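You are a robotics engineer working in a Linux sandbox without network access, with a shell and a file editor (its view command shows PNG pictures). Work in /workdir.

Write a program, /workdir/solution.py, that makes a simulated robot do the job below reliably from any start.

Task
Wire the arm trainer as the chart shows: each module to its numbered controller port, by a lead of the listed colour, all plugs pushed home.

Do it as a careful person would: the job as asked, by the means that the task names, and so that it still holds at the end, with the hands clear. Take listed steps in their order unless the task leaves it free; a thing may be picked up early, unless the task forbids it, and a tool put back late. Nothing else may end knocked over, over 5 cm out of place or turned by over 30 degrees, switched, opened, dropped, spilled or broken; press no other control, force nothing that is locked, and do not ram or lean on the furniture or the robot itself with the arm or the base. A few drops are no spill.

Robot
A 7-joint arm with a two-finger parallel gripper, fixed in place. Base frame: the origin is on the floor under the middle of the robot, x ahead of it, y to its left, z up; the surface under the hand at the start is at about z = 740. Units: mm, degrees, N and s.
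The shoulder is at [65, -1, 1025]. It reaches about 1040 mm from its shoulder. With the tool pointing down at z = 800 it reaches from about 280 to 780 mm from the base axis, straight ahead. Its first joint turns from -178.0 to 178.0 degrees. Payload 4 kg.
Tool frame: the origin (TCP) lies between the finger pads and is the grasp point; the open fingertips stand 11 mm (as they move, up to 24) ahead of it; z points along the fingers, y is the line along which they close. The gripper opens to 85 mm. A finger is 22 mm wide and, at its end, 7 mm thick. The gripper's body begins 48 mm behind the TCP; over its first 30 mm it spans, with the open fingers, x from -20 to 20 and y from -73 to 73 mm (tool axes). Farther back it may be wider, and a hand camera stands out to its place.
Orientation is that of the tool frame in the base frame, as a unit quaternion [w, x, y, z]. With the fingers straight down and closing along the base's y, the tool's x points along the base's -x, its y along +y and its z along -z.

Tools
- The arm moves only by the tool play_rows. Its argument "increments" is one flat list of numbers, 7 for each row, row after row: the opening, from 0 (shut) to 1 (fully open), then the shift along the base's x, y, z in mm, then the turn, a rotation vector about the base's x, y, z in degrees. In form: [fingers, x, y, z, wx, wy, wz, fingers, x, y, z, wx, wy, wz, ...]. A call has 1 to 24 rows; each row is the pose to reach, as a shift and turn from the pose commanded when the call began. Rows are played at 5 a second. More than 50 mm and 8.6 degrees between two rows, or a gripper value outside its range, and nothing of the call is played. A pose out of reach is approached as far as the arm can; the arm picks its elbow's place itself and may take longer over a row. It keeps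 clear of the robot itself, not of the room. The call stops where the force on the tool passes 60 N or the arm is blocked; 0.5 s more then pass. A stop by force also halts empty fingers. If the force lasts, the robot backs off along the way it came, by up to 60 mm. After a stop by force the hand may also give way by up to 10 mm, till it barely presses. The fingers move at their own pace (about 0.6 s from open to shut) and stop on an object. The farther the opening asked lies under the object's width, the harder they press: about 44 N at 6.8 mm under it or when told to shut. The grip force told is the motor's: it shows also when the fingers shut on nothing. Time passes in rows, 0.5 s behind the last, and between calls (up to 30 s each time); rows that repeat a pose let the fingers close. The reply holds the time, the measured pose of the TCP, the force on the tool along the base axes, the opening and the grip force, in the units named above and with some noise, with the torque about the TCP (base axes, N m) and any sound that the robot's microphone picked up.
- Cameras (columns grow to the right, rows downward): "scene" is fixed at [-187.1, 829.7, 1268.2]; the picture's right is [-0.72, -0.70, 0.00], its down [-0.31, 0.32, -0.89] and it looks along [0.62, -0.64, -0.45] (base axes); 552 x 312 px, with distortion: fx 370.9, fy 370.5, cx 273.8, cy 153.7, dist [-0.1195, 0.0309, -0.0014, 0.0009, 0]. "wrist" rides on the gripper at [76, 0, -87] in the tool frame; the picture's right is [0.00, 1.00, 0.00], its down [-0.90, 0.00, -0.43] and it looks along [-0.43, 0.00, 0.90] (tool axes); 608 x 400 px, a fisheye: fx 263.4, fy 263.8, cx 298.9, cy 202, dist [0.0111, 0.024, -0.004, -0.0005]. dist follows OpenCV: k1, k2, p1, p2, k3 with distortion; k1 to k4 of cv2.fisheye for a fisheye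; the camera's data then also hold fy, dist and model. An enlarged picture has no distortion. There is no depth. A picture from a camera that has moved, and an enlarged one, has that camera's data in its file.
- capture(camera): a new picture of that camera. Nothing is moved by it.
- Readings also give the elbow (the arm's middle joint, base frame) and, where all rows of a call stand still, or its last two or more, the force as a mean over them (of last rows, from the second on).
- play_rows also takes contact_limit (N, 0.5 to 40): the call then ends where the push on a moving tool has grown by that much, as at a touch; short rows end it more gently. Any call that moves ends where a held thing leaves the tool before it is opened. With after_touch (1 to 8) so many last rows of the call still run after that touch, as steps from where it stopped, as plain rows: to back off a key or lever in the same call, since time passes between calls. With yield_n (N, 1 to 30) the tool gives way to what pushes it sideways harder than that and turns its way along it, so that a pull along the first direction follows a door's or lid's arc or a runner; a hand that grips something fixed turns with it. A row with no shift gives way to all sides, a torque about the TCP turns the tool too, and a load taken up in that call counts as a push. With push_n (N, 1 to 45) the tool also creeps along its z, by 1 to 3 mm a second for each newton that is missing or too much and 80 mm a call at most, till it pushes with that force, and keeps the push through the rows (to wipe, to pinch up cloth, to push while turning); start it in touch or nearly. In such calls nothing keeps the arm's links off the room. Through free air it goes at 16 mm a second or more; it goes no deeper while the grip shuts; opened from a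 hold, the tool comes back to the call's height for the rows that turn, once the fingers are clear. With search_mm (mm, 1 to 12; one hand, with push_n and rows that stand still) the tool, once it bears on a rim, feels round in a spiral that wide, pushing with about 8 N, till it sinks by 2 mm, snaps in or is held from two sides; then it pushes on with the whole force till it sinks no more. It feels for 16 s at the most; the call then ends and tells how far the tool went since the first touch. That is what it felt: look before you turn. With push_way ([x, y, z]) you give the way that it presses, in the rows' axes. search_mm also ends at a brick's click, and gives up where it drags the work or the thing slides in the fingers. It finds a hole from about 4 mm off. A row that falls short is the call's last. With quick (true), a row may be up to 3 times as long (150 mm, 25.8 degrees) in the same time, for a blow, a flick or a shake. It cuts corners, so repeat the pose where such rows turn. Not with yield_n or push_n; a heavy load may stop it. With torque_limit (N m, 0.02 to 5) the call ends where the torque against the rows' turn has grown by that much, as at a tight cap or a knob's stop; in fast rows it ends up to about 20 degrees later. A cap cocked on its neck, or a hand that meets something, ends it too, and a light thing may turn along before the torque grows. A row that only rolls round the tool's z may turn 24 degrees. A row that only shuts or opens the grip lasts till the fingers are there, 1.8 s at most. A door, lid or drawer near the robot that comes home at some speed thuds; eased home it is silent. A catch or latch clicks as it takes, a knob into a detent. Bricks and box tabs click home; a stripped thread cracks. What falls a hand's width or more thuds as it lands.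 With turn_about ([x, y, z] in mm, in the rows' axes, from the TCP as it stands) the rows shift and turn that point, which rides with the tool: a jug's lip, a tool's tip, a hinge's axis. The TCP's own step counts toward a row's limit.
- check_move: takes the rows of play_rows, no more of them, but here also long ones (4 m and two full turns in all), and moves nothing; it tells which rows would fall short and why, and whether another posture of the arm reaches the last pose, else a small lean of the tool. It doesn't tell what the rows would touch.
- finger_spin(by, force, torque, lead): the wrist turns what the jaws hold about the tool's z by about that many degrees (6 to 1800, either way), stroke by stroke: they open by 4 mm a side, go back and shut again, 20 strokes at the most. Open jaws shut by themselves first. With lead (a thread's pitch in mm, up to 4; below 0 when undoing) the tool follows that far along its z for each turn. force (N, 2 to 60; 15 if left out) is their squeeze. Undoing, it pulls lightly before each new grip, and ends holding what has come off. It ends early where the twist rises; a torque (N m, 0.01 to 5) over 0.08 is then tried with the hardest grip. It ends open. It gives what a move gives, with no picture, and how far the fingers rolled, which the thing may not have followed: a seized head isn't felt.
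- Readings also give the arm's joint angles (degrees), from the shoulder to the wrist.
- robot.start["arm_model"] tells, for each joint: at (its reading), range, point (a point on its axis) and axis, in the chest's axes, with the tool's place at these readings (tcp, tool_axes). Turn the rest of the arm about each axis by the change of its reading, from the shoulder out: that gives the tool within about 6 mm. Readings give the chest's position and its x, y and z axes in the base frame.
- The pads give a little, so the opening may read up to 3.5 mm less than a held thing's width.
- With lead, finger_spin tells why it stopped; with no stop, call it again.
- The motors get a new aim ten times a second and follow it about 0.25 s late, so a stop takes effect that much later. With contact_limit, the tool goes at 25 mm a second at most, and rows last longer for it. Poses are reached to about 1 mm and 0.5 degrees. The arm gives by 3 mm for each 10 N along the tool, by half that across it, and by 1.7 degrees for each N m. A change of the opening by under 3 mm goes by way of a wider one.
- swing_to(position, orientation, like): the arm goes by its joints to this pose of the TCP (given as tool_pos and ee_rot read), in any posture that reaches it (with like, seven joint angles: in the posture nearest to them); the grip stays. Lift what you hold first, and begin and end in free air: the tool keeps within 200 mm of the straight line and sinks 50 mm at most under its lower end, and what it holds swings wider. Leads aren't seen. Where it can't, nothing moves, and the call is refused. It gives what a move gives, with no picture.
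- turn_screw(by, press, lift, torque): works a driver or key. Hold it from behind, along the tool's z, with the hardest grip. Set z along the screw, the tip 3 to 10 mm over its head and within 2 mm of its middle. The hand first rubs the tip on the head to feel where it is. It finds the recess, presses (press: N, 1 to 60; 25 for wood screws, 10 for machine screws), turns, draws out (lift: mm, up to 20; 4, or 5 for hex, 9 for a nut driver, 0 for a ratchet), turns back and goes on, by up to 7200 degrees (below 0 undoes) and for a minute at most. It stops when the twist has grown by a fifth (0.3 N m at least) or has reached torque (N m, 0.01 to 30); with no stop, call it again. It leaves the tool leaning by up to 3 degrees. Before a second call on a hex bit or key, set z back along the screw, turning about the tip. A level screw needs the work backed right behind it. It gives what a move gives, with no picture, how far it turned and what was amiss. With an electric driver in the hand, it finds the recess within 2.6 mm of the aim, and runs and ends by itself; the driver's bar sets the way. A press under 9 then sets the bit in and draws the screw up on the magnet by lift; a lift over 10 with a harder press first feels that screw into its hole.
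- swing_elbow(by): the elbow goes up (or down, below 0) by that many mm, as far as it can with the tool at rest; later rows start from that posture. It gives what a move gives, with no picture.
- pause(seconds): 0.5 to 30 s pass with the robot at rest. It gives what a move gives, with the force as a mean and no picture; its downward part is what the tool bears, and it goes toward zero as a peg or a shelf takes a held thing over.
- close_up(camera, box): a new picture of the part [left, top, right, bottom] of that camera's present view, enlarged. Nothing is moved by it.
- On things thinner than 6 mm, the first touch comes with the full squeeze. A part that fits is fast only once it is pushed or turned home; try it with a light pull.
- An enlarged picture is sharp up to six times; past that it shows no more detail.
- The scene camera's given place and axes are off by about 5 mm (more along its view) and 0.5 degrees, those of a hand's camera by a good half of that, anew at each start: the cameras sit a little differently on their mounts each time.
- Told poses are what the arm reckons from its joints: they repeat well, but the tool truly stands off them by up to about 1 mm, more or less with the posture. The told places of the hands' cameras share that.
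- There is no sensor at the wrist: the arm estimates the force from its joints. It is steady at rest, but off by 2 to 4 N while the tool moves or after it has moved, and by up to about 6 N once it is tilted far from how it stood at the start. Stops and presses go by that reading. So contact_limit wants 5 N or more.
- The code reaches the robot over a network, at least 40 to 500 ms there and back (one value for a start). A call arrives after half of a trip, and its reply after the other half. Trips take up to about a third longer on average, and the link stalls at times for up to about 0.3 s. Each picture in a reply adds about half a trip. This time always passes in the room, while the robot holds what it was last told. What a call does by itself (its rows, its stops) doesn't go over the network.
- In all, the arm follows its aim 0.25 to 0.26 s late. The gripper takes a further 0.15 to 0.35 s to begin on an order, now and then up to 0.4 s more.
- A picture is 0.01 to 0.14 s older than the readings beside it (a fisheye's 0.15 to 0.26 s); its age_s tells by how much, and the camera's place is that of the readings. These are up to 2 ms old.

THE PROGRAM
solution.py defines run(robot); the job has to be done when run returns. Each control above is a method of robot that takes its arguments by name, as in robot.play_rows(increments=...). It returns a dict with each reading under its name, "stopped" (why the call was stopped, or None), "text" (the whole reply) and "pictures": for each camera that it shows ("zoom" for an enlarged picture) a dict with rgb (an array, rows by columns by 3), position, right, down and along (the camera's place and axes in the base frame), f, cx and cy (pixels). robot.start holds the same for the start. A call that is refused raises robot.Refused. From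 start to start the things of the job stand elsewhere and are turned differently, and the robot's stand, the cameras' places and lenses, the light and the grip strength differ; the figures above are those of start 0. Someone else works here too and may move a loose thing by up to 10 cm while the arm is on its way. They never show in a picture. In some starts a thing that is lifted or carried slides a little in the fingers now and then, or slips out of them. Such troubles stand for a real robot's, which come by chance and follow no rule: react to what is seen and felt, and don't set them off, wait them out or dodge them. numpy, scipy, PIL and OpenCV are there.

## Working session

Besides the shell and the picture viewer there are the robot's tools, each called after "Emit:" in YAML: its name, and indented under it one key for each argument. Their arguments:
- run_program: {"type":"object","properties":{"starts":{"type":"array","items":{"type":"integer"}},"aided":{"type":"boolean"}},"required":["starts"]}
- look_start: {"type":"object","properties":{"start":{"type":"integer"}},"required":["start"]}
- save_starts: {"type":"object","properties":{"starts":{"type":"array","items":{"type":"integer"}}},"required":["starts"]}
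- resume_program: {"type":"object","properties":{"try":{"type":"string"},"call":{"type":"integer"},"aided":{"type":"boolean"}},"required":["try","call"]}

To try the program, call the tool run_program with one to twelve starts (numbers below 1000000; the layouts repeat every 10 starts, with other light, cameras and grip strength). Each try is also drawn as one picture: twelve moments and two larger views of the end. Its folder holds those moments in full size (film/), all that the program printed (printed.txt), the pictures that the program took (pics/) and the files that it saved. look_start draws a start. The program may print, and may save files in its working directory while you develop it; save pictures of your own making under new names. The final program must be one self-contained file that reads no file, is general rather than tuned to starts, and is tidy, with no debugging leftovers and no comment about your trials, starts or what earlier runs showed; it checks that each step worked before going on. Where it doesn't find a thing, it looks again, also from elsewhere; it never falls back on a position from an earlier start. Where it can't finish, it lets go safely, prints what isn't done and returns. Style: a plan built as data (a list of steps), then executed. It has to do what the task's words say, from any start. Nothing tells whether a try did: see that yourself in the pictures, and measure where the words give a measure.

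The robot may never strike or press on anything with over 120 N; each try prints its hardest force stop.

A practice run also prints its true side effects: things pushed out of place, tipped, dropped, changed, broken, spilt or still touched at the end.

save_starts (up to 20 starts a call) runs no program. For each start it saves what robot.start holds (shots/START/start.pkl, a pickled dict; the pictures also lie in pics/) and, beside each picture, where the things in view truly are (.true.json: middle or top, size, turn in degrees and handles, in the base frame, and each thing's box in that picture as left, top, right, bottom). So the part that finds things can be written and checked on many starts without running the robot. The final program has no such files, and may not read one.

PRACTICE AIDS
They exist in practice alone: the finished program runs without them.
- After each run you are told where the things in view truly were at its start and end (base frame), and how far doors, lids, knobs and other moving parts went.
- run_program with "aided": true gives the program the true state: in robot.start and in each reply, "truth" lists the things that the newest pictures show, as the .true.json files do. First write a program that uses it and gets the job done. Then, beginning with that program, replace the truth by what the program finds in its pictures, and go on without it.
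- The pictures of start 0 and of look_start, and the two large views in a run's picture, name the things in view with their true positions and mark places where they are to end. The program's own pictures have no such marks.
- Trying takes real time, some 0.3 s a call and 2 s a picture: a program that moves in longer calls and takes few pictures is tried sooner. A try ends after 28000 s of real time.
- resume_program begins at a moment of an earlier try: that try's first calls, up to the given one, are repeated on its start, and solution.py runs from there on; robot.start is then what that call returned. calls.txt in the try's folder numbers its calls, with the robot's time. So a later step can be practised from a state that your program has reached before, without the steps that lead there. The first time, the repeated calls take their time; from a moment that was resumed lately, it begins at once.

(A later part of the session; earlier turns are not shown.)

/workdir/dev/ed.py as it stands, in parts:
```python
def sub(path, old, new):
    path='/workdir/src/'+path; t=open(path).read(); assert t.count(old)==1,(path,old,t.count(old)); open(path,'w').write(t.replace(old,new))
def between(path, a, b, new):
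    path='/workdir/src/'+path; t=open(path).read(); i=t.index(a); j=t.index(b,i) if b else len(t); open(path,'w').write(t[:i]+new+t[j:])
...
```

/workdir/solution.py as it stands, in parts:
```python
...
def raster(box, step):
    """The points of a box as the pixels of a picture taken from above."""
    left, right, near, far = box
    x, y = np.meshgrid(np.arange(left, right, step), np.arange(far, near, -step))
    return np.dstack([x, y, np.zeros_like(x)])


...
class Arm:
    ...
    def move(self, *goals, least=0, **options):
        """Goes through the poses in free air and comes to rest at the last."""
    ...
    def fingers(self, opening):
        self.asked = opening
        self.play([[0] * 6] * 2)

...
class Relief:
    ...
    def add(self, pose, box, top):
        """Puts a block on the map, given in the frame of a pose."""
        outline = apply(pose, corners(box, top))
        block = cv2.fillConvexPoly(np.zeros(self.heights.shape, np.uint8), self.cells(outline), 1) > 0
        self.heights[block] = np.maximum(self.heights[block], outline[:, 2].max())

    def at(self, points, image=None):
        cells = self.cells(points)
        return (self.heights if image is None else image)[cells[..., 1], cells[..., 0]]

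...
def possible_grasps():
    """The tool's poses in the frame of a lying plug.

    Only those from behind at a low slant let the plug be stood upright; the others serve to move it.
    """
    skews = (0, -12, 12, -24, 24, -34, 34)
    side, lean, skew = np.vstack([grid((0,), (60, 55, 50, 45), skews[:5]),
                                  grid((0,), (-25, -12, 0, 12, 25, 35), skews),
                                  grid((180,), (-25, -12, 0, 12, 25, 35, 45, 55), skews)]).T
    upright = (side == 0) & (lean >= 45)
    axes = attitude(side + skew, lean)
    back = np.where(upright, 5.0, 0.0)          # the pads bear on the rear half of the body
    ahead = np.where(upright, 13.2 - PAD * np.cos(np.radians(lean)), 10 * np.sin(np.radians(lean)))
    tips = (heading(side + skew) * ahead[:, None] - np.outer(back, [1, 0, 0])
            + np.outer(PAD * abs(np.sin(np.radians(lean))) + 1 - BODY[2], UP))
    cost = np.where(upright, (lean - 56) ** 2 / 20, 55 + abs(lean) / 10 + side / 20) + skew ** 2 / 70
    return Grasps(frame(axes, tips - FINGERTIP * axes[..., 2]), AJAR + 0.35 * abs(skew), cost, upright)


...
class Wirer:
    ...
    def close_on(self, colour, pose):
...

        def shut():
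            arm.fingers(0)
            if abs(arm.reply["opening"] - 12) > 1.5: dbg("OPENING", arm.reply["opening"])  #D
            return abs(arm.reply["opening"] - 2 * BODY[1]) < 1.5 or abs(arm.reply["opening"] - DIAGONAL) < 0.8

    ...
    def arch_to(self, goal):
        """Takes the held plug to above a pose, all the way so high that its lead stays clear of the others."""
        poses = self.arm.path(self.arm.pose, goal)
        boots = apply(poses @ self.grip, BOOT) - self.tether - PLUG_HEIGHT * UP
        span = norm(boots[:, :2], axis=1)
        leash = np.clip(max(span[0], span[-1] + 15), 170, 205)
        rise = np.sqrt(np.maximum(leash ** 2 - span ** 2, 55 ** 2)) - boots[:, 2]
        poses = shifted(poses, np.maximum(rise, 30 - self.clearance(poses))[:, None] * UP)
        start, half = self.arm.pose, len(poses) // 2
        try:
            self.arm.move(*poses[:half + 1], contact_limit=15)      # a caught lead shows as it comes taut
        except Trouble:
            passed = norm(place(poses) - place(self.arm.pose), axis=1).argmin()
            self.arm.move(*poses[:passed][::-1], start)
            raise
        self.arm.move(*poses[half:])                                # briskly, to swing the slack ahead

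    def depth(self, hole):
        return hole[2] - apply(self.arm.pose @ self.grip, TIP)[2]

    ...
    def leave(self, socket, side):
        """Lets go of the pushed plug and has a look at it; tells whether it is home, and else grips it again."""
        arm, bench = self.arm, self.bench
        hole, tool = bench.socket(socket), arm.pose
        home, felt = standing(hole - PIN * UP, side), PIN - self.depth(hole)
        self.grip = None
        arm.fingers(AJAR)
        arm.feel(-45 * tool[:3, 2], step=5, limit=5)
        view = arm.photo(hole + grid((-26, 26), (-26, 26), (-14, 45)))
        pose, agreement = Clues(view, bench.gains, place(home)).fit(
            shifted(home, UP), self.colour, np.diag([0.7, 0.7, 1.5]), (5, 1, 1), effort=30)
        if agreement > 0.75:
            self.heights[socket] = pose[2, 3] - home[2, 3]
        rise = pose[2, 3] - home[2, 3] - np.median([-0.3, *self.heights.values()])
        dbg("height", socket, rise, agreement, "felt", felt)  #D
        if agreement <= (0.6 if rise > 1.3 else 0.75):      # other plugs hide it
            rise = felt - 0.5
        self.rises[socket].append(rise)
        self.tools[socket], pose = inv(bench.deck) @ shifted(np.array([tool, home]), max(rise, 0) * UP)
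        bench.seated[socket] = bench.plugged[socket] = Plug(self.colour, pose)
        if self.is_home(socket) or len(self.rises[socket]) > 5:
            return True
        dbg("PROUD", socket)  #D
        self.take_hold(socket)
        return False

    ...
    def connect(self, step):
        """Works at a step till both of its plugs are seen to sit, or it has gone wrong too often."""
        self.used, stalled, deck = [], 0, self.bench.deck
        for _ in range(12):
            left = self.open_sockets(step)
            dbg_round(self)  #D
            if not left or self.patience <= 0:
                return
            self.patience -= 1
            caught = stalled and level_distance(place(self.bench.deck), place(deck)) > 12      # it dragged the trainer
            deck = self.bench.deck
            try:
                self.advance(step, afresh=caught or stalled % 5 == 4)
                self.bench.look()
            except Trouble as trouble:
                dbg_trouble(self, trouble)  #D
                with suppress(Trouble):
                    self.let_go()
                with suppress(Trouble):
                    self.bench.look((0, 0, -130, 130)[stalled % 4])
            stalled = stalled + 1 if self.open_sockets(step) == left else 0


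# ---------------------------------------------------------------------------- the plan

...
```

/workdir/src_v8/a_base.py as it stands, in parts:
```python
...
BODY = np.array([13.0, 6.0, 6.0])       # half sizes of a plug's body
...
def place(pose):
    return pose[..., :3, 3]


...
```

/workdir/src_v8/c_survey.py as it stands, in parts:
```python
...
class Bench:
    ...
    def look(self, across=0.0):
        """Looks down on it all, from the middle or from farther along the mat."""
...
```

```bash
cd /workdir && cat src/b_arm.py; cat build.py; cat dev/ed.py
```

```text
# ---------------------------------------------------------------------------- the robot

class Arm:
    """The robot's controls, in terms of poses."""

    def __init__(self, robot):
        self.robot = robot
        start = robot.start
        self.take(start)
        self.asked = min(start["opening"], STROKE)
        model = start["arm_model"]
        chest = frame(np.transpose(start["chest axes"]), start["chest position"])
        joints = apply(chest, [*model["point"], model["tcp"]])
        self.shoulder = np.array([*joints[0, :2], joints[1, 2]])
        self.upper, self.fore, self.hand = norm(np.diff(joints[1::2], axis=0), axis=1)
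        self.camera = View.of(start["pictures"]["wrist"])
        self.camera_in_tool = inv(self.pose) @ self.camera.pose
        self.mount = frame()            # how the camera truly sits, from where it is told to

    def take(self, reply):
        self.reply = reply
        self.pose = frame(Rotation.from_quat(np.roll(reply["ee_rot"], -1)).as_matrix(), reply["tool_pos"])

    def call(self, name, **arguments):
        try:
            reply = getattr(self.robot, name)(**arguments)
        except self.robot.Refused as refusal:
            raise Trouble(f"{name} was refused: {refusal}") from refusal
        if "tool_pos" in reply:
            self.take(reply)
        return reply

    def wrist(self, pose):
        """The wrist's place, from the shoulder."""
        return place(pose) - self.hand * pose[..., :3, 2] - self.shoulder

    def posture(self, pose):
        """The joint angles that reach a pose with the elbow up."""
        wrist = self.wrist(pose)
        span = norm(wrist, axis=-1)
        elbow = np.arccos(np.clip((span ** 2 - self.upper ** 2 - self.fore ** 2)
                                  / (2 * self.upper * self.fore), -1, 1))
        shoulder = (np.arccos(wrist[..., 2] / span)
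                    - np.arctan2(self.fore * np.sin(elbow), self.upper + self.fore * np.cos(elbow)))
        forearm = euler("ZY", bearing(wrist), np.degrees(shoulder + elbow))
        rest = np.swapaxes(forearm, -1, -2) @ pose[..., :3, :3]
        return np.degrees([np.radians(bearing(wrist)), shoulder, 0 * span, elbow,
                           -np.arctan2(rest[..., 1, 2], rest[..., 0, 2]),
                           np.arccos(np.clip(rest[..., 2, 2], -1, 1)),
                           np.arctan2(rest[..., 2, 1], rest[..., 2, 0])])

    def strain(self, pose):
        """The cost of a pose for being near the limits of the arm."""
        wrist = self.wrist(pose)
        span = norm(wrist, axis=-1)
        _, shoulder, _, _, _, bend, roll = self.posture(pose)
        spin = abs(wrap(tilt_and_spin(pose)[1] - bearing(wrist)))
        return (shortfall(self.upper + self.fore - span, 14, 45) + shortfall(span, 275, 340)
                + shortfall(norm(wrist[..., :2], axis=-1), 220, 300) + shortfall(shoulder, 0, 16)
                + shortfall(-bend, -110, -95) + shortfall(-spin, -152, -130)
                + (bend > 45) * shortfall(-abs(roll), -170, -150))

    def post_gap(self, pose):
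        """How far the forearm stays from the post, in the usual posture."""
        way, post = heading(bearing(self.wrist(pose))), POST - self.shoulder
        elbow = self.upper * np.sin(np.radians(self.posture(pose)[1]))
        return level_distance(np.maximum(way @ post, elbow)[..., None] * way, post)

    def within_reach(self, pose):
        """The pose, shifted toward the robot or away from it if the usual posture needs that."""
        wrist = self.wrist(pose)
        level, height = norm(wrist[..., :2], axis=-1), wrist[..., 2]
        near = np.sqrt(np.maximum((self.fore + 3) ** 2 - (height - self.upper) ** 2, 222 ** 2))
        far = np.sqrt(np.maximum((self.upper + self.fore - 14.5) ** 2 - height ** 2, 0))
        return shifted(pose, (np.clip(level, near, far) - level)[..., None] * heading(bearing(wrist)))

    def path(self, start, goal, least=0):
        """Poses from start to goal, a row apart; the hand never rolls past its stop.

        With a least number of rows it sets off and arrives so softly that a hanging lead hardly swings.
        """
        (tilt0, spin0), (tilt1, spin1) = tilt_and_spin(start), tilt_and_spin(goal)
        side0, side1 = bearing(self.wrist(start)), bearing(self.wrist(goal))
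        spin = wrap(side1 - side0) + wrap(spin1 - side1) - wrap(spin0 - side0)

        def between(part):
            axes = turn(tilt0 + np.outer(part, tilt1 - tilt0)) @ attitude(spin0 + part * spin, 0)
            return self.within_reach(frame(axes, place(start) + np.outer(part, place(goal) - place(start))))

        fine = between(np.linspace(0, 1, 41))
        rows = max(40 * norm(np.diff(place(fine), axis=0), axis=1).max() / 46,
                   40 * norm(turn_between(fine[:-1], fine[1:]), axis=1).max() / 8, 1)
        count = int(np.ceil(max(1.9 * rows, least) if least else rows))
        part = np.arange(1, count + 1) / count
        poses = between(part ** 3 * (10 - 15 * part + 6 * part ** 2) if least else part)
        return np.concatenate([fine[:1], poses]) if norm(place(fine[0]) - place(start)) > 2 else poses

    def play(self, rows, **options):
        rows = [float(x) for row in rows for x in (self.asked / STROKE, *row)]
        return self.call("play_rows", increments=rows, **options)

    def move(self, *goals, least=0, **options):
        """Goes through the poses in free air and comes to rest at the last."""
        for attempt in range(3):
            goals = self.follow(goals, least, options)
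            if not goals:
                return
            dbg("SHORT", attempt, place(goals[0]), "from", place(self.pose), self.reply["joint angles"])  #D
            if attempt == 1:
                with suppress(Trouble):
                    self.call("swing_elbow", by=300)
        self.swing(self.within_reach(goals[-1]))

    def follow(self, goals, least, options):
        """Plays the way through the poses; gives those that are left where the arm fell short."""
        poses, ends = [self.pose], []
        for goal in goals:
            poses += list(self.path(poses[-1], goal, least))
            ends.append(len(poses) - 1)
        poses = np.array(poses + poses[-1:])
        for first in range(1, len(poses), 24):
            part = poses[first:first + 24]
            reply = self.play(np.hstack([place(part) - place(self.pose), turn_between(self.pose, part)]), **options)
            if reply["stopped"] and "near the robot" not in reply["stopped"]:
                raise Trouble(f"a move was stopped: {reply['stopped']}")
            if not self.is_at(part[-1]):
                if norm(reply["force"]) > 14:
                    raise Trouble("something is in the hand's way")
                off = norm(place(part) - place(self.pose), axis=1) + 5 * norm(turn_between(self.pose, part), axis=1)
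                return [goal for goal, end in zip(goals, ends) if end > first + off.argmin()] or goals[-1:]
        return []

    def glide(self, goal, least=23):
        """Goes to a pose softly, in stages that one call each can play."""
        whole = self.path(self.pose, goal)
        stages = int(np.ceil(len(whole) / 11))
        for stage in range(1, stages + 1):
            self.move(whole[len(whole) * stage // stages - 1], least=least)

    def is_at(self, goal):
        return norm(place(goal) - place(self.pose)) < 4 and norm(turn_between(self.pose, goal)) < 2.5

    def swing(self, goal):
        """Goes to a pose by the joints, into the usual posture."""
        dbg("SWING", place(goal), "from", place(self.pose), self.reply["joint angles"])  #D
        if min(goal[2, 3], self.pose[2, 3]) < TABLE_Z + 190:       # too low for so loose a way
            raise Trouble("the arm didn't get where it should")
        quaternion = np.roll(Rotation.from_matrix(goal[:3, :3]).as_quat(), 1)
        self.call("swing_to", position=place(goal).tolist(), orientation=quaternion.tolist(),
                  like=self.posture(goal).tolist())
        if not self.is_at(goal):
            raise Trouble("the arm didn't get where it should")

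    def unwind(self):
        """Takes up the usual posture if the arm has drifted far from it."""
        if abs(np.array(self.reply["joint angles"]) - self.posture(self.pose)).max() > 35:
            self.swing(self.pose)

    def feel(self, shift, step=2.0, limit=6.0):
        """Moves slowly by a shift, or till the tool touches something; tells whether it did."""
        count = int(np.clip(np.ceil(norm(shift) / step), 1, 24))
        rows = [[*(shift * (k + 1) / count), 0, 0, 0] for k in range(count)]
        return bool(self.play(rows, contact_limit=limit)["stopped"])

    def rise(self, height):
        """Goes slowly up; tells whether something held the hand back, which it must do twice at the same place."""
        start, last = self.pose[2, 3], -np.inf
        while self.feel((start + height - self.pose[2, 3]) * UP, step=5, limit=5):
            if self.pose[2, 3] - last < 6:
                return True
            last = self.pose[2, 3]
            self.nudge(min(15, last - start) * -UP)
        return False

    def nudge(self, shift, count=1):
        """Shifts the arm's aim, whatever the tool bears."""
        return self.play([[*(shift * min(k + 1, count) / count), 0, 0, 0] for k in range(count + 1)])

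    def fingers(self, opening):
        self.asked = opening
        self.play([[0] * 6] * 2)

    def holds(self):
        return self.asked == 0 and self.reply["opening"] > 2

    def photo(self, points):
        """An enlarged picture from the hand camera that covers the points."""
        local = apply(inv(self.pose @ self.camera_in_tool @ self.mount), points)
        plane = np.clip(local[:, :2] / np.maximum(local[:, 2:], 1), -1.45, 1.45)
        (x0, y0), (x1, y1) = plane.min(0), plane.max(0)
        quad = self.camera.pixels(grid((x0, x1), (y0, y1), (1,))).reshape(2, 2, 2)
        box = np.array([quad[0, :, 0].max(), quad[:, 0, 1].max(), quad[1, :, 0].min(), quad[:, 1, 1].min()])
        box = np.clip(box, 0, self.camera.rgb.shape[1::-1] * 2)
        view = View.of(self.call("close_up", camera="wrist", box=[int(x) for x in box])["pictures"]["zoom"])
        view.pose = view.pose @ self.mount
        return view

    def aimed(self, point, distance, side, lean):
        """The pose from which the camera looks straight at a point."""
        axes = attitude(side, lean)
        return frame(axes, point - axes @ apply(self.camera_in_tool, distance * UP))


"""build.py [final | extra.py ...]: joins src/ into solution.py"""
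import sys,glob,re
text=''.join(open(f).read() for f in sorted(glob.glob('/workdir/src/[a-z]_*.py')))
if sys.argv[1:2]==['final']:
    text=''.join(l for l in text.splitlines(True) if not l.rstrip().endswith('#D')).rstrip()+'\n'
else:
    text+=''.join(open(f).read() for f in sys.argv[1:])+open('/workdir/src/hook.py').read()
open('/workdir/solution.py','w').write(text); compile(text,'solution.py','exec'); print(len(text.splitlines()),'lines')
def sub(path, old, new):
    path='/workdir/src/'+path; t=open(path).read(); assert t.count(old)==1,(path,old,t.count(old)); open(path,'w').write(t.replace(old,new))
def between(path, a, b, new):
    path='/workdir/src/'+path; t=open(path).read(); i=t.index(a); j=t.index(b,i) if b else len(t); open(path,'w').write(t[:i]+new+t[j:])
A,B,C,D='a_base.py','b_arm.py','c_survey.py','d_work.py'
```

```bash
cd /workdir && ls; ls runs 2>/dev/null | tail -5; cat dev/lg.sh; cat dev/smoke.py | head -40
```

```text
build.py
dev
pics
runs
shots
solution.py
src
src_v1
src_v2
src_v3
src_v4
src_v5
src_v6
src_v7
src_v8
start0
v
028_start77
029_start77
030_start77
031_start77
032_start77
#!/bin/bash
# lg.sh RUN lo hi [all]
if [ -z "$4" ]; then F='^\[[0-9]*\]   \.\.'; else F='blob\|seated'; fi
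awk -F'[][]' -v a=$2 -v b=$3 '$2>=a && $2<=b' /workdir/runs/$1/log.txt | grep -v "$F" | sed 's/real [0-9]* //; s/stopped in row/STOP/; s/: the force on.*//' | cut -c1-${W:-190}
import sys; sys.path.insert(0,'/workdir/dev')
from rp import *
import glob,time
run=[os.path.basename(d) for d in sorted(glob.glob('/workdir/runs/024*'))][1]
c=calls(run); ns=sorted(int(f[5:9]) for f in os.listdir(f'/workdir/runs/{run}') if f.startswith('state'))
for n in (ns[3],ns[-2]):
    b=bench_at(run,n,c)
    pairs=[(4,12),(0,14),(1,13),(2,18),(3,10),(5,11),(9,15),(8,16),(7,17),(6,19)]
    p=[p for p in pairs if (p[0] in b.seated)!=(p[1] in b.seated)]
    print(n,sorted(b.seated),p,[q.colour for q in b.loose])
    if not p: continue
    p=p[0]; a=p[0] if p[0] in b.seated else p[1]; col=b.seated[a].colour
    step=S.Step('x',col,p,(tuple(S.place(b.deck)),)*2)
    w=S.Wirer(b.arm,b,[step]); w.anchor=a; lead=w.loose_ends(step); w.map_room(lead); t=time.time(); w.weigh_grips(step); print(w.prospects[S.GRASPS.upright],time.time()-t)
    s,=w.open_sockets(step); w.grip=S.squared(inv(S.GRASPS.tool[5])); print(w.slack_costs(s), w.best_side(s,b.socket(a)))
    axes=S.attitude(*S.grid(np.arange(0,360,10),(-35,0,30)).T)
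    print(w.handiest(np.array([w.hanging(axes,np.array(x,float)) for x in ([100,400,760],[100,400,850])]),b.arm.pose)[:,:3,3])
```

```bash
cd /workdir && python - <<'E'
import glob,re,numpy as np
rows=[]
for f in sorted(glob.glob('runs/02[045]_*/log.txt'))+sorted(glob.glob('runs/018_*/log.txt')):
    for l in open(f):
        m=re.search(r'height (\d+) (\S+) (\S+) felt (\S+)',l)
        if m: rows.append((f.split('/')[1],int(m[1]),*map(float,m.groups()[1:])))
print(len(rows))
a=np.array([r[2:] for r in rows])
seen=a[:,1]>0.75
print('seen',seen.sum(),'hidden',(~seen).sum())
ok=seen&(a[:,0]<0.8)
print('felt pct of seen-home',np.percentile(a[ok,2],[0,1,2,5,25,50,75,95,99,100]).round(1))
print('seen proud:'); 
for r in rows:
    if r[3]>0.75 and r[2]>=0.8: print('  ',r)
print('hidden:')
for r in rows:
    if r[3]<=0.75: print('  ',r)
E
grep -n "CABLE\b.*=" src/a_base.py; grep -n "SOCKETS =" -A6 src/*.py | head -20
```

```text
407
seen 366 hidden 41
felt pct of seen-home [-7.4 -6.1 -5.7 -4.2 -1.  -0.6 -0.3  0.2  0.6  1. ]
seen proud:
   ('024_start60', 11, 1.54, 0.77, -0.31)
   ('024_start60', 11, 1.64, 1.09, 1.66)
   ('024_start60', 11, 1.66, 1.06, -1.3)
   ('024_start60', 11, 2.2, 1.0, -0.24)
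   ('024_start60', 11, 1.93, 0.92, 1.18)
   ('024_start60', 11, 2.54, 0.92, 2.13)
   ('024_start63', 12, 1.15, 0.99, -0.52)
   ('024_start63', 12, 1.56, 1.08, 0.17)
   ('024_start63', 12, 0.93, 1.06, 0.02)
   ('024_start63', 18, 0.87, 0.97, 0.33)
   ('024_start63', 2, 0.99, 0.81, 0.45)
   ('024_start63', 2, 0.99, 0.99, -0.98)
   ('024_start63', 15, 1.4, 0.96, 0.15)
   ('024_start63', 8, 0.97, 0.91, 0.25)
   ('024_start63', 8, 1.49, 0.89, 0.76)
   ('024_start63', 8, 1.11, 0.85, 1.0)
   ('024_start63', 7, 1.86, 0.76, 0.47)
   ('024_start63', 6, 0.93, 0.79, 0.49)
   ('024_start63', 6, 1.03, 0.86, 0.52)
   ('024_start63', 6, 0.99, 0.96, 0.18)
   ('024_start64', 11, 2.5, 0.95, 2.43)
   ('024_start64', 11, 0.93, 0.98, 0.09)
   ('024_start64', 9, 1.26, 0.92, -3.36)
   ('024_start66', 0, 1.56, 0.8, -2.43)
   ('024_start66', 0, 1.73, 0.77, -0.49)
   ('024_start67', 9, 1.13, 0.88, 0.92)
   ('024_start69', 11, 1.85, 0.77, 1.12)
   ('025_start71', 17, 0.94, 1.1, -0.36)
   ('025_start72', 8, 0.85, 0.85, -0.24)
   ('025_start74', 2, 1.21, 1.02, -4.2)
   ('025_start75', 2, 1.0, 0.77, -1.09)
   ('025_start76', 8, 0.89, 0.91, -5.05)
   ('025_start76', 8, 1.03, 0.9, 0.08)
   ('025_start76', 8, 0.92, 0.84, -1.66)
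hidden:
   ('024_start60', 2, -0.25, 0.53, -0.63)
   ('024_start60', 7, -0.64, 0.35, -0.54)
   ('024_start61', 2, -0.54, 0.71, -0.5)
   ('024_start61', 8, -0.24, 0.65, -0.07)
   ('024_start61', 7, -0.07, 0.68, -0.16)
   ('024_start61', 19, -0.43, 0.72, -0.54)
   ('024_start62', 2, -0.67, 0.45, -0.4)
   ('024_start62', 7, -0.01, 0.65, -0.7)
   ('024_start63', 0, 0.59, 0.69, 0.39)
   ('024_start63', 7, 1.01, 0.73, -0.53)
   ('024_start65', 2, -0.58, 0.38, -0.36)
   ('024_start65', 8, 1.08, 0.64, -0.62)
   ('024_start66', 0, 2.22, 0.71, -0.2)
   ('024_start66', 7, -0.37, 0.74, -0.55)
   ('024_start67', 7, 1.06, 0.46, 0.27)
   ('024_start68', 2, -0.71, 0.56, -4.45)
   ('024_start68', 7, -0.21, 0.44, 0.71)
   ('024_start69', 2, 0.38, 0.61, -0.47)
   ('024_start69', 11, 2.14, 0.67, -0.14)
   ('024_start69', 8, -0.01, 0.51, -0.12)
   ('024_start69', 7, 0.26, 0.25, -0.82)
   ('025_start70', 2, 0.47, 0.4, -0.4)
   ('025_start70', 7, 1.33, 0.44, 0.4)
   ('025_start70', 6, -0.1, 0.6, -0.97)
   ('025_start71', 18, -0.1, 0.72, -1.24)
   ('025_start71', 2, 0.57, 0.56, -1.18)
   ('025_start71', 7, -0.75, 0.35, -0.51)
   ('025_start74', 14, -0.48, 0.7, -1.69)
   ('025_start74', 11, 6.51, 0.32, -0.68)
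   ('025_start74', 5, -0.23, 0.68, -3.79)
   ('025_start74', 7, -0.06, 0.54, -0.66)
   ('025_start75', 14, 0.26, 0.72, -0.27)
   ('025_start75', 11, -3.79, 0.54, -0.4)
   ('025_start75', 7, 0.94, 0.42, 0.25)
   ('025_start75', 6, -0.86, 0.71, 0.23)
   ('025_start76', 2, -0.13, 0.52, -0.56)
   ('025_start76', 7, 3.03, 0.06, -3.26)
   ('025_start78', 2, -0.27, 0.49, -0.7)
   ('025_start79', 2, 0.11, 0.73, -0.91)
   ('025_start79', 8, 0.42, 0.43, -0.82)
   ('025_start79', 7, 5.59, 0.32, -0.6)
34:CABLE = 284.0
src/c_survey.py:4:SOCKETS = np.vstack([grid((-76, -38, 0, 38, 76), (-21, 21), (0,)),
src/c_survey.py-5-                     grid((-135, -25, 85, 195), (-107, 123), (0,)), grid((-135, 195), (8,), (0,))])
src/c_survey.py-6-PORTS, MODULES = np.split(np.arange(len(SOCKETS)), 2)
src/c_survey.py-7-
src/c_survey.py-8-
src/c_survey.py-9-def find_mat(pictures):
src/c_survey.py-10-    """The rough frame of the trainer's deck, from the blue mat; its y points away from the robot."""
```

```bash
cd /workdir && grep -n "asked" src/a_base.py src/c_survey.py; cat > dev/e9.py <<'E'
from ed import *
sub(D,'''        def shut():
            arm.fingers(0)
''','''        def shut():
            arm.fingers(2 * BODY[1] - 1)        # a light squeeze squares the plug before the hard one
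            arm.fingers(0)
''')
sub(D,'''    cost = np.where(upright, (lean - 56) ** 2 / 20, 55 + abs(lean) / 10 + side / 20) + skew ** 2 / 70
''','''    cost = (np.where(upright, (lean - 56) ** 2 / 20, 55 + abs(lean) / 10 + side / 20)
            + 5 * (skew != 0) + skew ** 2 / 70)
''')
between(D,'''        start, half = self.arm.pose, len(poses) // 2
''','''    def depth(self, hole):''','''        start, half = self.arm.pose, 0
        if span[-1] > 130:          # with little slack to spare, a caught lead has to be felt as it comes taut
            half = len(poses) // 2
            try:
                self.arm.move(*poses[:half + 1], contact_limit=15)
            except Trouble:
                passed = norm(place(poses) - place(self.arm.pose), axis=1).argmin()
                self.arm.move(*poses[:passed][::-1], start)
                raise
        self.arm.move(*poses[half:])            # briskly, to swing the slack ahead

''')
sub(D,'''            rise = felt - 0.5
''','''            rise = felt - 0.5 if felt > -2.5 else 1.5       # one that slid in the fingers can't be judged by feel
''')
sub(D,'''                    self.bench.look((0, 0, -130, 130)[stalled % 4])
''','''                    self.bench.look((0, 0, -130, 130)[stalled % 4])
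                if self.arm.reply["opening"] < BODY[1] < self.arm.asked:
                    print("The fingers don't open, so the work ends here.")
                    self.patience = 0
''')
E
cd dev && python e9.py && cd .. && python build.py && cd dev && timeout 200 python smoke.py 2>&1 | tail -8 | cut -c1-200; cd .. && python build.py final && grep -c dbg solution.py; grep -n "#D" solution.py; python -m pyflakes solution.py 2>&1 | head; awk 'length>130' solution.py | head
```

```text
1877 lines
  63.55  57.66  50.7   44.13  38.    31.86  29.44  27.89] (np.int64(90), np.float64(1.864097766927763))
[[ 157.94  378.91 1044.61]
 [ 157.94  378.91 1134.61]]
795 [np.int64(0), np.int64(1), np.int64(2), np.int64(3), np.int64(4), np.int64(5), np.int64(7), np.int64(8), np.int64(9), np.int64(10), np.int64(11), np.int64(12), np.int64(13), np.int64(14), np.int64
[0. 0. 0. 0. 0. 0. 0. 0. 0. 0. 0. 0. 0. 0. 0. 0. 0. 0. 0. 0.] 0.145521879196167
[0. 0. 0. 0. 0. 0. 0. 0. 0. 0. 0. 0. 0. 0. 0. 0. 0. 0. 0. 0. 0. 0. 0. 0. 0. 0. 0. 0. 0. 0. 0. 0. 0. 0. 0. 0.] (np.int64(240), np.float64(9.865788545005628))
[[ 157.94  378.91 1044.61]
 [ 157.94  378.91 1134.61]]
1776 lines
0
python3.13: No module named pyflakes
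        high = self.bench.solid.at(np.linspace(tip_now, tip, 60)[:, None] + raster((-12, 13, -13, 12), 6).reshape(-1, 3)).max() + 45
```

```bash
cd /workdir && cat > dev/e10.py <<'E'
from ed import *
sub(D,'''        high = self.bench.solid.at(np.linspace(tip_now, tip, 60)[:, None] + raster((-12, 13, -13, 12), 6).reshape(-1, 3)).max() + 45
''','''        track = np.linspace(tip_now, tip, 60)[:, None] + raster((-12, 13, -13, 12), 6).reshape(-1, 3)
        high = self.bench.solid.at(track).max() + 45
''')
E
cd dev && python e10.py && cd .. && python build.py final && python - <<'E'
import ast,builtins,symtable
src=open('/workdir/solution.py').read()
top=symtable.symtable(src,'s','exec')
glob={s.get_name() for s in top.get_symbols() if s.is_assigned() or s.is_imported() or s.is_namespace()}
used=set()
def walk(t):
    for s in t.get_symbols():
        if s.is_referenced() and (s.is_global() or t is top):
            used.add(s.get_name())
            if s.get_name() not in glob and not hasattr(builtins,s.get_name()): print('UNDEFINED',t.get_name(),s.get_name())
        if t is not top and s.is_local() and s.is_assigned() and not s.is_referenced() and not s.is_parameter() and s.get_name()!='_' and not any(s.get_name() in [x.get_name() for x in c.get_symbols()] for c in t.get_children()): print('unused local',t.get_name(),s.get_name())
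    for c in t.get_children(): walk(c)
walk(top)
print('unused globals',glob-used)
tree=ast.parse(src)
attrs={n.attr for n in ast.walk(tree) if isinstance(n,ast.Attribute) and isinstance(n.ctx,ast.Load)}
for c in tree.body:
    if isinstance(c,ast.ClassDef):
        for f in c.body:
            if isinstance(f,ast.FunctionDef) and f.name not in attrs and not f.name.startswith('__'): print('unused method',c.name,f.name)
print('stored never read',{n.attr for n in ast.walk(tree) if isinstance(n,ast.Attribute) and isinstance(n.ctx,ast.Store)}-attrs)
E
grep -n -i "open(\|pickle\|\.save\|imwrite\|truth\|trial\|start [0-9]\|earlier run\|todo" solution.py; grep -n "print(" solution.py; sed -n 1,75p solution.py
```

```text
1777 lines
unused local View __init__
unused local View of
unused local View project
unused local View scale
unused local View on_level
unused local View sample
unused local View cover
unused local tints hue
unused local tints value
unused local blobs count
unused local blobs labels
unused local Clues __init__
unused local Clues agreement
unused local Clues fit
unused local Clues confirm
unused local Arm __init__
unused local Arm take
unused local Arm call
unused local Arm posture
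unused local Arm strain
unused local Arm post_gap
unused local Arm within_reach
unused local Arm path
unused local Arm play
unused local Arm move
unused local Arm follow
unused local Arm glide
unused local Arm is_at
unused local Arm swing
unused local Arm unwind
unused local Arm feel
unused local Arm rise
unused local Arm nudge
unused local Arm fingers
unused local Arm holds
unused local Arm photo
unused local Arm aimed
unused local follow off
unused local read_chart strip
unused local Relief STEP
unused local Relief HALF
unused local Relief __init__
unused local Relief add
unused local Relief at
unused local Relief layers
unused local Relief gap
unused local layers within
unused local Bench __init__
unused local Bench view_sockets
unused local Bench touch_deck
unused local Bench read_wiring
unused local Bench printed
unused local Bench look
unused local Bench still_seated
unused local Bench top_view
unused local Bench follow_trainer
unused local Bench map_relief
unused local Bench lying_at
unused local Bench find_plugs
unused local Bench strand_at
unused local top_view quad
unused local find_plugs socket
unused local Wirer __init__
unused local Wirer clearance
unused local Wirer crowding
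unused local Wirer snagging
unused local Wirer travel
unused local Wirer rise_clear
unused local Wirer lift
unused local Wirer map_room
unused local Wirer want_of_room
unused local Wirer best_spot
unused local Wirer tether_costs
unused local Wirer find_lane
unused local Wirer grasp_costs
unused local Wirer grasp_cost
unused local Wirer look_closely
unused local Wirer cable_at
unused local Wirer pick
unused local Wirer close_on
unused local Wirer photo_of_held
unused local Wirer check_grip
unused local Wirer hanging
unused local Wirer drawing
unused local Wirer handiest
unused local Wirer lay
unused local Wirer put_down
unused local Wirer side_costs
unused local Wirer slack_costs
unused local Wirer best_side
unused local Wirer arch_to
unused local Wirer depth
unused local Wirer sweep_clear
unused local Wirer sight_hole
unused local Wirer way_in
unused local Wirer insert
unused local Wirer seat
unused local Wirer push_home
unused local Wirer leave
unused local Wirer is_home
unused local Wirer take_hold
unused local Wirer draw_out
unused local Wirer unplug
unused local Wirer open_sockets
unused local Wirer loose_ends
unused local Wirer weigh_grips
unused local Wirer advance
unused local Wirer begin
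unused local Wirer finish
unused local Wirer set_aside
unused local Wirer lay_out
unused local Wirer let_go
unused local Wirer connect
unused local find_lane total
unused local weigh_grips grips
unused local let_go trouble
unused local connect trouble
unused local make_plan points
unused local make_plan usable
unused globals {'run'}
stored never read set()
369:        trials = chance.normal(size=(40 * effort, 6))
372:                merit = self.agreement(posed(trials), colour, level) - 0.006 * (trials ** 2).sum(1)
373:                best = trials[np.argsort(-merit)[:effort]]
375:                trials = np.vstack([best, a + 0.6 * (b - c) + chance.normal(0, 0.02 * blur, a.shape)])
1700:                    print("The fingers don't open, so the work ends here.")
1767:        print(f"Not done: nothing is wired, since {trouble}.")
1775:            print(f"Not done: {step.title}.")
1777:            print(f"Not done: a plug of {step.title} isn't all the way in.")
"""Wires the arm trainer as its chart shows.

The hand camera surveys the trainer and reads the chart; from that a plan is made, one step for
each lead. A plug lies flat but goes in upright, so it is gripped at a slant from behind and the
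hand then tips over. While the first plug of a lead is carried, the second hangs free and is laid
down where it can be gripped in the same way.

Poses are 4 x 4 matrices in the base frame (or stacks of them); units are mm, degrees and N.
A plug's frame lies in the middle of its body, with x along the pin.
"""
from collections import Counter, defaultdict, namedtuple
from contextlib import suppress
from copy import deepcopy
from functools import cached_property, lru_cache

import cv2
import numpy as np
from numpy.linalg import inv, norm
from scipy.optimize import least_squares, linear_sum_assignment
from scipy.spatial.distance import cdist
from scipy.spatial.transform import Rotation

AHEAD, ASIDE, UP = np.eye(3)
TABLE_Z = 740.0

# The leads.
BODY = np.array([13.0, 6.0, 6.0])       # half sizes of a plug's body
ROUNDING = 2.1                          # radius of its edges
TIP = np.array([27.0, 0.0, 0.0])        # end of the pin
BOOT = np.array([-21.0, 0.0, 0.0])      # where the cable leaves the plug
DIAGONAL = 17.0                         # across the body's edges
PIN = 14.0
PLUG_HEIGHT = 34.0                      # of a seated plug
CABLE = 284.0
BEND = 22.0                             # the length over which a hanging cable bends

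# Range of hue; strong and weak channel; their least contrast; brightness from which glare sets in.
COLOURS = {"red": (-12, 12, 0, 2, 0.34, 170),
           "orange": (12, 39, 0, 2, 0.39, 170),
           "yellow": (39, 70, 0, 2, 0.33, 170),
           "green": (105, 160, 1, 2, 0.20, 190),
           "blue": (205, 236, 2, 1, 0.22, 255)}

# The trainer: boxes as (left, right, near, far), heights above the mat.
DECK = 30.0                             # tops of the controller and the modules
RING_DEPTH = 0.7                        # a socket's ring shows this far under the deck
MAT = (-437, 437, -183, 183)
PLATE = (-220, 220, -160, 160)
CONTROLLER = (-98, 98, -50, 50)
MODULE = (-80, 20, -40, 24)             # from its socket, as are the next two
MODULE_PART = (-76, -29, -14, 19)
MODULE_LABEL = (-79, 19, -39, -18)

# The hand.
STROKE = 85.0
FINGERTIP = 23.8                        # ahead of the TCP when nearly shut
PAD = 11.0                              # half a finger's width
AJAR = 25.0                             # the opening with which a plug is approached and left

POST = np.array([-55.0, 175.0, 0.0])    # stands on the robot, beside its arm

UNFIT = 1000.0                          # a pose that costs this much can't be used


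class Trouble(Exception):
    """A step didn't work out as it should."""


# ---------------------------------------------------------------------------- geometry

def wrap(angle):
    return (angle + 180) % 360 - 180


def heading(angle):
```

```bash
cd /workdir && grep -n '#\|"""' solution.py | sed -n '20,210p' | cut -c1-170
```

```text
60:POST = np.array([-55.0, 175.0, 0.0])    # stands on the robot, beside its arm
62:UNFIT = 1000.0                          # a pose that costs this much can't be used
66:    """A step didn't work out as it should."""
69:# ---------------------------------------------------------------------------- geometry
104:    """The rotation vector, in base axes, from the orientation of pose a to that of pose b."""
123:    """Points given in the pose's frame, in the base frame."""
130:    """All combinations of the values, one to a row."""
140:    """The points of a box as the pixels of a picture taken from above."""
147:    """Tool axes with the camera toward the bearing `side` and the fingers leaning that way."""
152:    """A tool's orientation as its tilt from straight down (a rotation vector) and its camera's bearing."""
161:    """The cost of a margin: 0 where it is ample, 10 at the least that will do, unfit below that."""
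165:# ---------------------------------------------------------------------------- pictures
172:    """A picture together with the camera that took it."""
186:        """Where points given in the camera's frame appear."""
203:        """Pixels to the mm at that point."""
207:        """The points at height z that the pixels of an undistorted picture show."""
213:        """The picture (or an image that matches it) at a two-dimensional array of points."""
217:        """Paints over a box where it shows, in an image that matches the picture."""
223:    """Gains that make the picture's brighter parts grey."""
231:    """For each colour of lead, how strongly the pixels have it; over 1 is beyond doubt."""
249:    """The pixels (column, row) of each connected part of a mask."""
256:    """The empty sockets that show within a box on a plane, best first."""
272:# ---------------------------------------------------------------------------- a plug in a picture
274:# Points on the edges of pin and boot: place along the plug; radius; the edge's slope, if it runs lengthwise;
275:# its weight; the way along the plug in which colour lies; angles round the plug from the camera's side.
286:# Points of a plug, and how much it counts that they have its colour.
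294:    """The edges of a plug as they show from each of these places in its frame.
297:    """
320:    """Each pixel's edge as cosine and sine of twice its direction; faint edges count like strong ones."""
329:    """The edges and colours of a picture, to which plugs are fitted."""
333:        self.rolled = frame(euler("X", roll))       # the plugs are known to be turned so about their pins
340:        """How well plugs at these poses agree with the picture; about 1 for a clear one."""
360:        """The best pose for a plug near the given one, and its agreement.
363:        """
380:        """Fits a plug within narrow bounds, unless the picture clearly asks for the wide ones."""
383:# ---------------------------------------------------------------------------- the robot
386:    """The robot's controls, in terms of poses."""
400:        self.mount = frame()            # how the camera truly sits, from where it is told to
416:        """The wrist's place, from the shoulder."""
420:        """The joint angles that reach a pose with the elbow up."""
435:        """The cost of a pose for being near the limits of the arm."""
446:        """How far the forearm stays from the post, in the usual posture."""
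452:        """The pose, shifted toward the robot or away from it if the usual posture needs that."""
460:        """Poses from start to goal, a row apart; the hand never rolls past its stop.
463:        """
485:        """Goes through the poses in free air and comes to rest at the last."""
496:        """Plays the way through the poses; gives those that are left where the arm fell short."""
515:        """Goes to a pose softly, in stages that one call each can play."""
525:        """Goes to a pose by the joints, into the usual posture."""
526:        if min(goal[2, 3], self.pose[2, 3]) < TABLE_Z + 190:       # too low for so loose a way
535:        """Takes up the usual posture if the arm has drifted far from it."""
540:        """Moves slowly by a shift, or till the tool touches something; tells whether it did."""
546:        """Goes slowly up; tells whether something held the hand back, which it must do twice at the same place."""
556:        """Shifts the arm's aim, whatever the tool bears."""
567:        """An enlarged picture from the hand camera that covers the points."""
579:        """The pose from which the camera looks straight at a point."""
584:# ---------------------------------------------------------------------------- the survey
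586:# The sockets in the deck's frame, whose origin is the middle of the controller's top.
593:    """The rough frame of the trainer's deck, from the blue mat; its y points away from the robot."""
614:    """Finds the mat in the first pictures, or else by looking round."""
629:    """The camera's true mount and the deck's frame, from the sockets that several views show.
632:    """
663:    """The writing in a strip (bright on dark), cut out and brought to a standard size."""
677:    """For each piece of writing on the chart, the index of the same one on the trainer."""
680:    if np.sort(likeness[rows, matches])[1] < 0.35:      # the last one is told by being left over
686:    """The chart's coloured bars from top to bottom, as (colour, left end, right end)."""
693:    for part in blobs(cv2.morphologyEx(coloured, cv2.MORPH_CLOSE, np.ones((1, 15)))):     # letters may cut a bar
709:    """Maps the chart (a bar runs from x = 0 to 1; y counts rows) to pixels."""
723:    """The chart's rows as (colour, lettering of the number, lettering of the name)."""
741:    """Points on the parts of the hand, in the tool frame; with each part the gap that is tight, and an ample one."""
759:    """How high things stand on the table, as a map from above."""
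771:        """Puts a block on the map, given in the frame of a pose."""
782:        """The heights that occur; and for each, how far the cells lie outside what is at least so high."""
790:        """How far points are from the nearest thing on the finished map; below 0 within it."""
801:    """What is known of the trainer and the leads; `look` brings it up to date."""
806:        self.home = search_mat(arm)                     # the deck's frame as it stood at first
812:        self.plugged = {}                               # socket: the plug that was put in, posed in the deck's frame
813:        self.seated = {}                                # those of them that are seen to be there
817:        """Pictures of the trainer with the hand turned different ways, enough to calibrate by."""
828:        """Feels the deck's height with the fingertips, between the rows of ports."""
839:        """The chart's rows as (colour, port's socket, module's socket)."""
859:        """Looks down on it all, from the middle or from farther along the mat."""
875:        """Whether a plug's colour shows over its socket, and the socket's ring doesn't; or neither is in view."""
885:        """Three enlarged pictures, put together as one that looks straight down."""
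899:        """Finds the deck anew by the marks that are printed on it."""
924:        """Maps what a plug can lie on (ground) and what the hand has to keep off (solid)."""
936:            for half, top in ((6.5, 2 * BODY[0]), (3, PLUG_HEIGHT)):       # body and boot
938:        for rise in range(0, 400, 50):                  # the chart leans back behind the mat
940:        self.solid.add(self.home, (MAT[1] + 15, 740, -60, 500), 40)     # things may lie beside it
943:        """Where the middle of a plug is that lies on the ground and shows at this pixel."""
948:        """Finds the loose plugs, and for each the strand of cable that it belongs to."""
958:            while thickness.max() > 3.4:            # thicker than cable
965:                on_part = self.solid.at(place(pose)) > self.ground.at(place(pose))      # parts have colours too
981:# ---------------------------------------------------------------------------- the work
987:    """The tool's poses in the frame of a lying plug.
990:    """
997:    back = np.where(upright, 5.0, 0.0)          # the pads bear on the rear half of the body
1007:OUTLINE = np.vstack([grid((-12, -4, 4, 12), (-6, 6), (3,)), [BOOT, 0.7 * TIP, TIP]])     # points of a plug
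1008:HOOKS = np.array([[82.0, 0.0, -95.0], [-54.0, 0.0, -100.0]])    # what stands out from the hand: its camera and a stub
1013:    """Where the hand stands, a little back from a grasp, to have a close look at the plug."""
1020:    """How a plug sits in the tool once the pads have squared it."""
1026:    """A plug with its tip at the hole and the face that lay on top toward the bearing `side`."""
1031:    """How far along a way a held plug's cable reaches when it is drawn out by a plug's weight."""
1036:    """Carries out the steps of a plan."""
1040:        self.ends = {step: np.array(step.ends) for step in plan}    # where its plugs were last; loose ones first
1041:        self.colour = self.grip = None      # of the held plug; grip is its pose in the tool
1042:        self.tether = None                  # where the other end of the held lead is
1043:        self.anchor = None                  # and its socket, if it is seated
1044:        self.source = None                  # where the held plug lay, if its lead has been left as it was since
1045:        self.heights = {}                   # socket: how high its plug was seen to stand, from the reckoned home
1046:        self.rises = defaultdict(list)      # socket: how much higher than most its plug stood, each time it went in
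1047:        self.tools = {}                     # socket: the tool's pose, on the deck, that seated its plug
1048:        self.tried = []                     # where grasps have failed
1049:        self.used = []                      # where plugs of the present lead were laid, and whether by hand
1050:        self.patience = 110                 # how often a plug may yet be taken up
1052:    # ------------------------------------------------------------------------ room to move
1055:        """How far the hand stays from the nearest thing."""
1059:        """The cost of a pose for want of room; a tight one is a last resort."""
1067:        """The cost of poses in which the hand could get under an arching cable."""
1075:        """The cost of a pose, to the arm and for want of room."""
1079:        """Goes up, over and down to a pose, high enough to clear everything."""
1088:        """Raises the open hand out from among the cables; if one has caught on it, backs off the way that it pulls."""
1101:        """Lifts the held plug a little; if something holds the hand back, the plug is left where it was."""
1109:        """Maps how far the ground round each place is level and bare but for this lead, and where cables arch."""
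1133:        """The cost of spots for being narrow; from a ledge on the trainer a plug would fall between its parts."""
1138:        """The index of the spot that costs least, with the grasp from behind that is to follow, and that cost.
1141:        """
1155:        """The cost of each spot for a plug whose cable comes from an anchor.
1158:        """
1167:        """Poses for the held plug and the hanging one, between which the lead lies about straight."""
1179:    # ------------------------------------------------------------------------ picking up and laying down
1182:        """The cost of each way to grip a plug that lies at this pose."""
1197:        """A picture of a lying plug, and its pose; it may be propped up, or lie higher than it seemed."""
1214:        """Which of the points have a cable in front of them in a picture of a plug."""
1220:        """Grips a plug and lifts it a little; tells whether it can be stood upright in this grip."""
1255:        """Shuts the fingers on a plug, flat or across its edges; if they catch a cable too, once more a little higher."""
1259:            arm.fingers(2 * BODY[1] - 1)        # a light squeeze squares the plug before the hard one
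1271:        """A picture of the held plug, of what lies just ahead of its pin, and of the hole that it is meant for."""
1276:        """Finds how the plug sits in the fingers, since it may slide or turn; tells whether it was made out."""
1288:        """The tool's poses with these axes at which the lead's free plug hangs with its tip at a point."""
1294:        """The tool's poses with these axes at which the lead has just drawn its free plug to a spot."""
1299:        """Of several series of poses (in columns), the one that the arm does best with its hand about as in `like`."""
1307:        """Lifts the lead till its other plug hangs free, and lays that one down at the spot.
1310:        """
1315:        high += 45 * (high > self.bench.deck[2, 3] + 45 + PLUG_HEIGHT - 1)       # cables arch over seated plugs
1332:        """Puts the held plug down at the spot."""
1341:    # ------------------------------------------------------------------------ plugging in
1344:        """The tool's pose that holds the plug upright with its tip so high over a point."""
1348:        """The cost of bringing a plug in this grip to a socket, with the hand on each of the sides."""
1353:        """The cost of each side for letting the slack of a finished lead hang over sockets that are still empty."""
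1366:        """The bearing from which the hand best brings the held plug to a socket, and its cost.
1370:        """
1380:        """Takes the held plug to above a pose, all the way so high that its lead stays clear of the others."""
1388:        if span[-1] > 130:          # with little slack to spare, a caught lead has to be felt as it comes taut
1396:        self.arm.move(*poses[half:])            # briskly, to swing the slack ahead
1402:        """Pushes a cable that lies at the hole aside with the pin; tells whether there was one."""
1419:        """Where the hole is as this picture has it, and whether its ring shows at all."""
1427:        """Where the pin is best brought down: at the hole, or beside it if a cable hangs there.
1430:        """
1441:        """Puts the held plug into a socket, from another side if need be, and takes the hand away."""
1453:        """Aims the pin at the hole, and round it if it misses, pushes and lets go; tells whether the plug is home."""
1456:        ways, blocked = [], 0       # times in a row that something was in the way
1473:            if 1.7 < self.depth(hole) < 4.5:        # on the hole's rim, from which the pin may slide in
1486:        """Pushes the entered plug in as far as it goes; tells whether it snapped in."""
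1488:        for target in (PIN + 9, PIN + 15):          # the arm gives way, so these set the force
1500:        """Lets go of the pushed plug and has a look at it; tells whether it is home, and else grips it again."""
1513:        if agreement <= (0.6 if rise > 1.3 else 0.75):      # other plugs hide it
1514:            rise = felt - 0.5 if felt > -2.5 else 1.5       # one that slid in the fingers can't be judged by feel
1524:        """Whether the plug in a socket was seen to be all the way in; a doubt that repeats counts for less."""
1529:        """Grips a seated plug as it was put in; the open hand stands behind that pose."""
1539:        """Draws the held plug straight up till its pin is free."""
1547:        """Takes a seated plug out again and lifts it a little."""
1558:    # ------------------------------------------------------------------------ one lead
1564:        """The loose plugs of this step's lead; each plug belongs to the lead that was last nearest."""
1579:        """Works out how much worse than the best each grip from behind will do at the step's sockets."""
1587:        """Does the next thing for a lead: seats one of its plugs, or lays it where that can be done.
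1590:        """
1614:        """Lays the free plug within reach of a socket and seats the held one there, if that can be done."""
1619:            # A cable that has to bend round from the far side draws the laid plug toward the socket.
1637:        """Seats the lead's second plug, or else puts it where it can be gripped for that."""
1648:        """Puts the held plug down where it is best gripped anew, and tells where that is."""
1655:        """Lays the whole lead down so that the held plug can be gripped anew from behind."""
1662:        """Frees the hand after trouble and raises it; a plug that it holds is put down first."""
1682:        """Works at a step till both of its plugs are seen to sit, or it has gone wrong too often."""
1689:            caught = stalled and level_distance(place(self.bench.deck), place(deck)) > 12      # it dragged the trainer
1705:# ---------------------------------------------------------------------------- the plan
1712:    """The leads on the mat; first those with a plug that is easily gripped from behind as it lies."""
1725:    """One step for each row of the chart, with a lead for it, in an order that leaves room for the later ones."""
1731:    # A lead hinders a later one by lying over its sockets, or by taking up the controller's top,
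1732:    # where the spare plug of a connection far from the mat has to be laid.
1738:    # Other spare plugs are laid on the mat, where leads must have made room.
```

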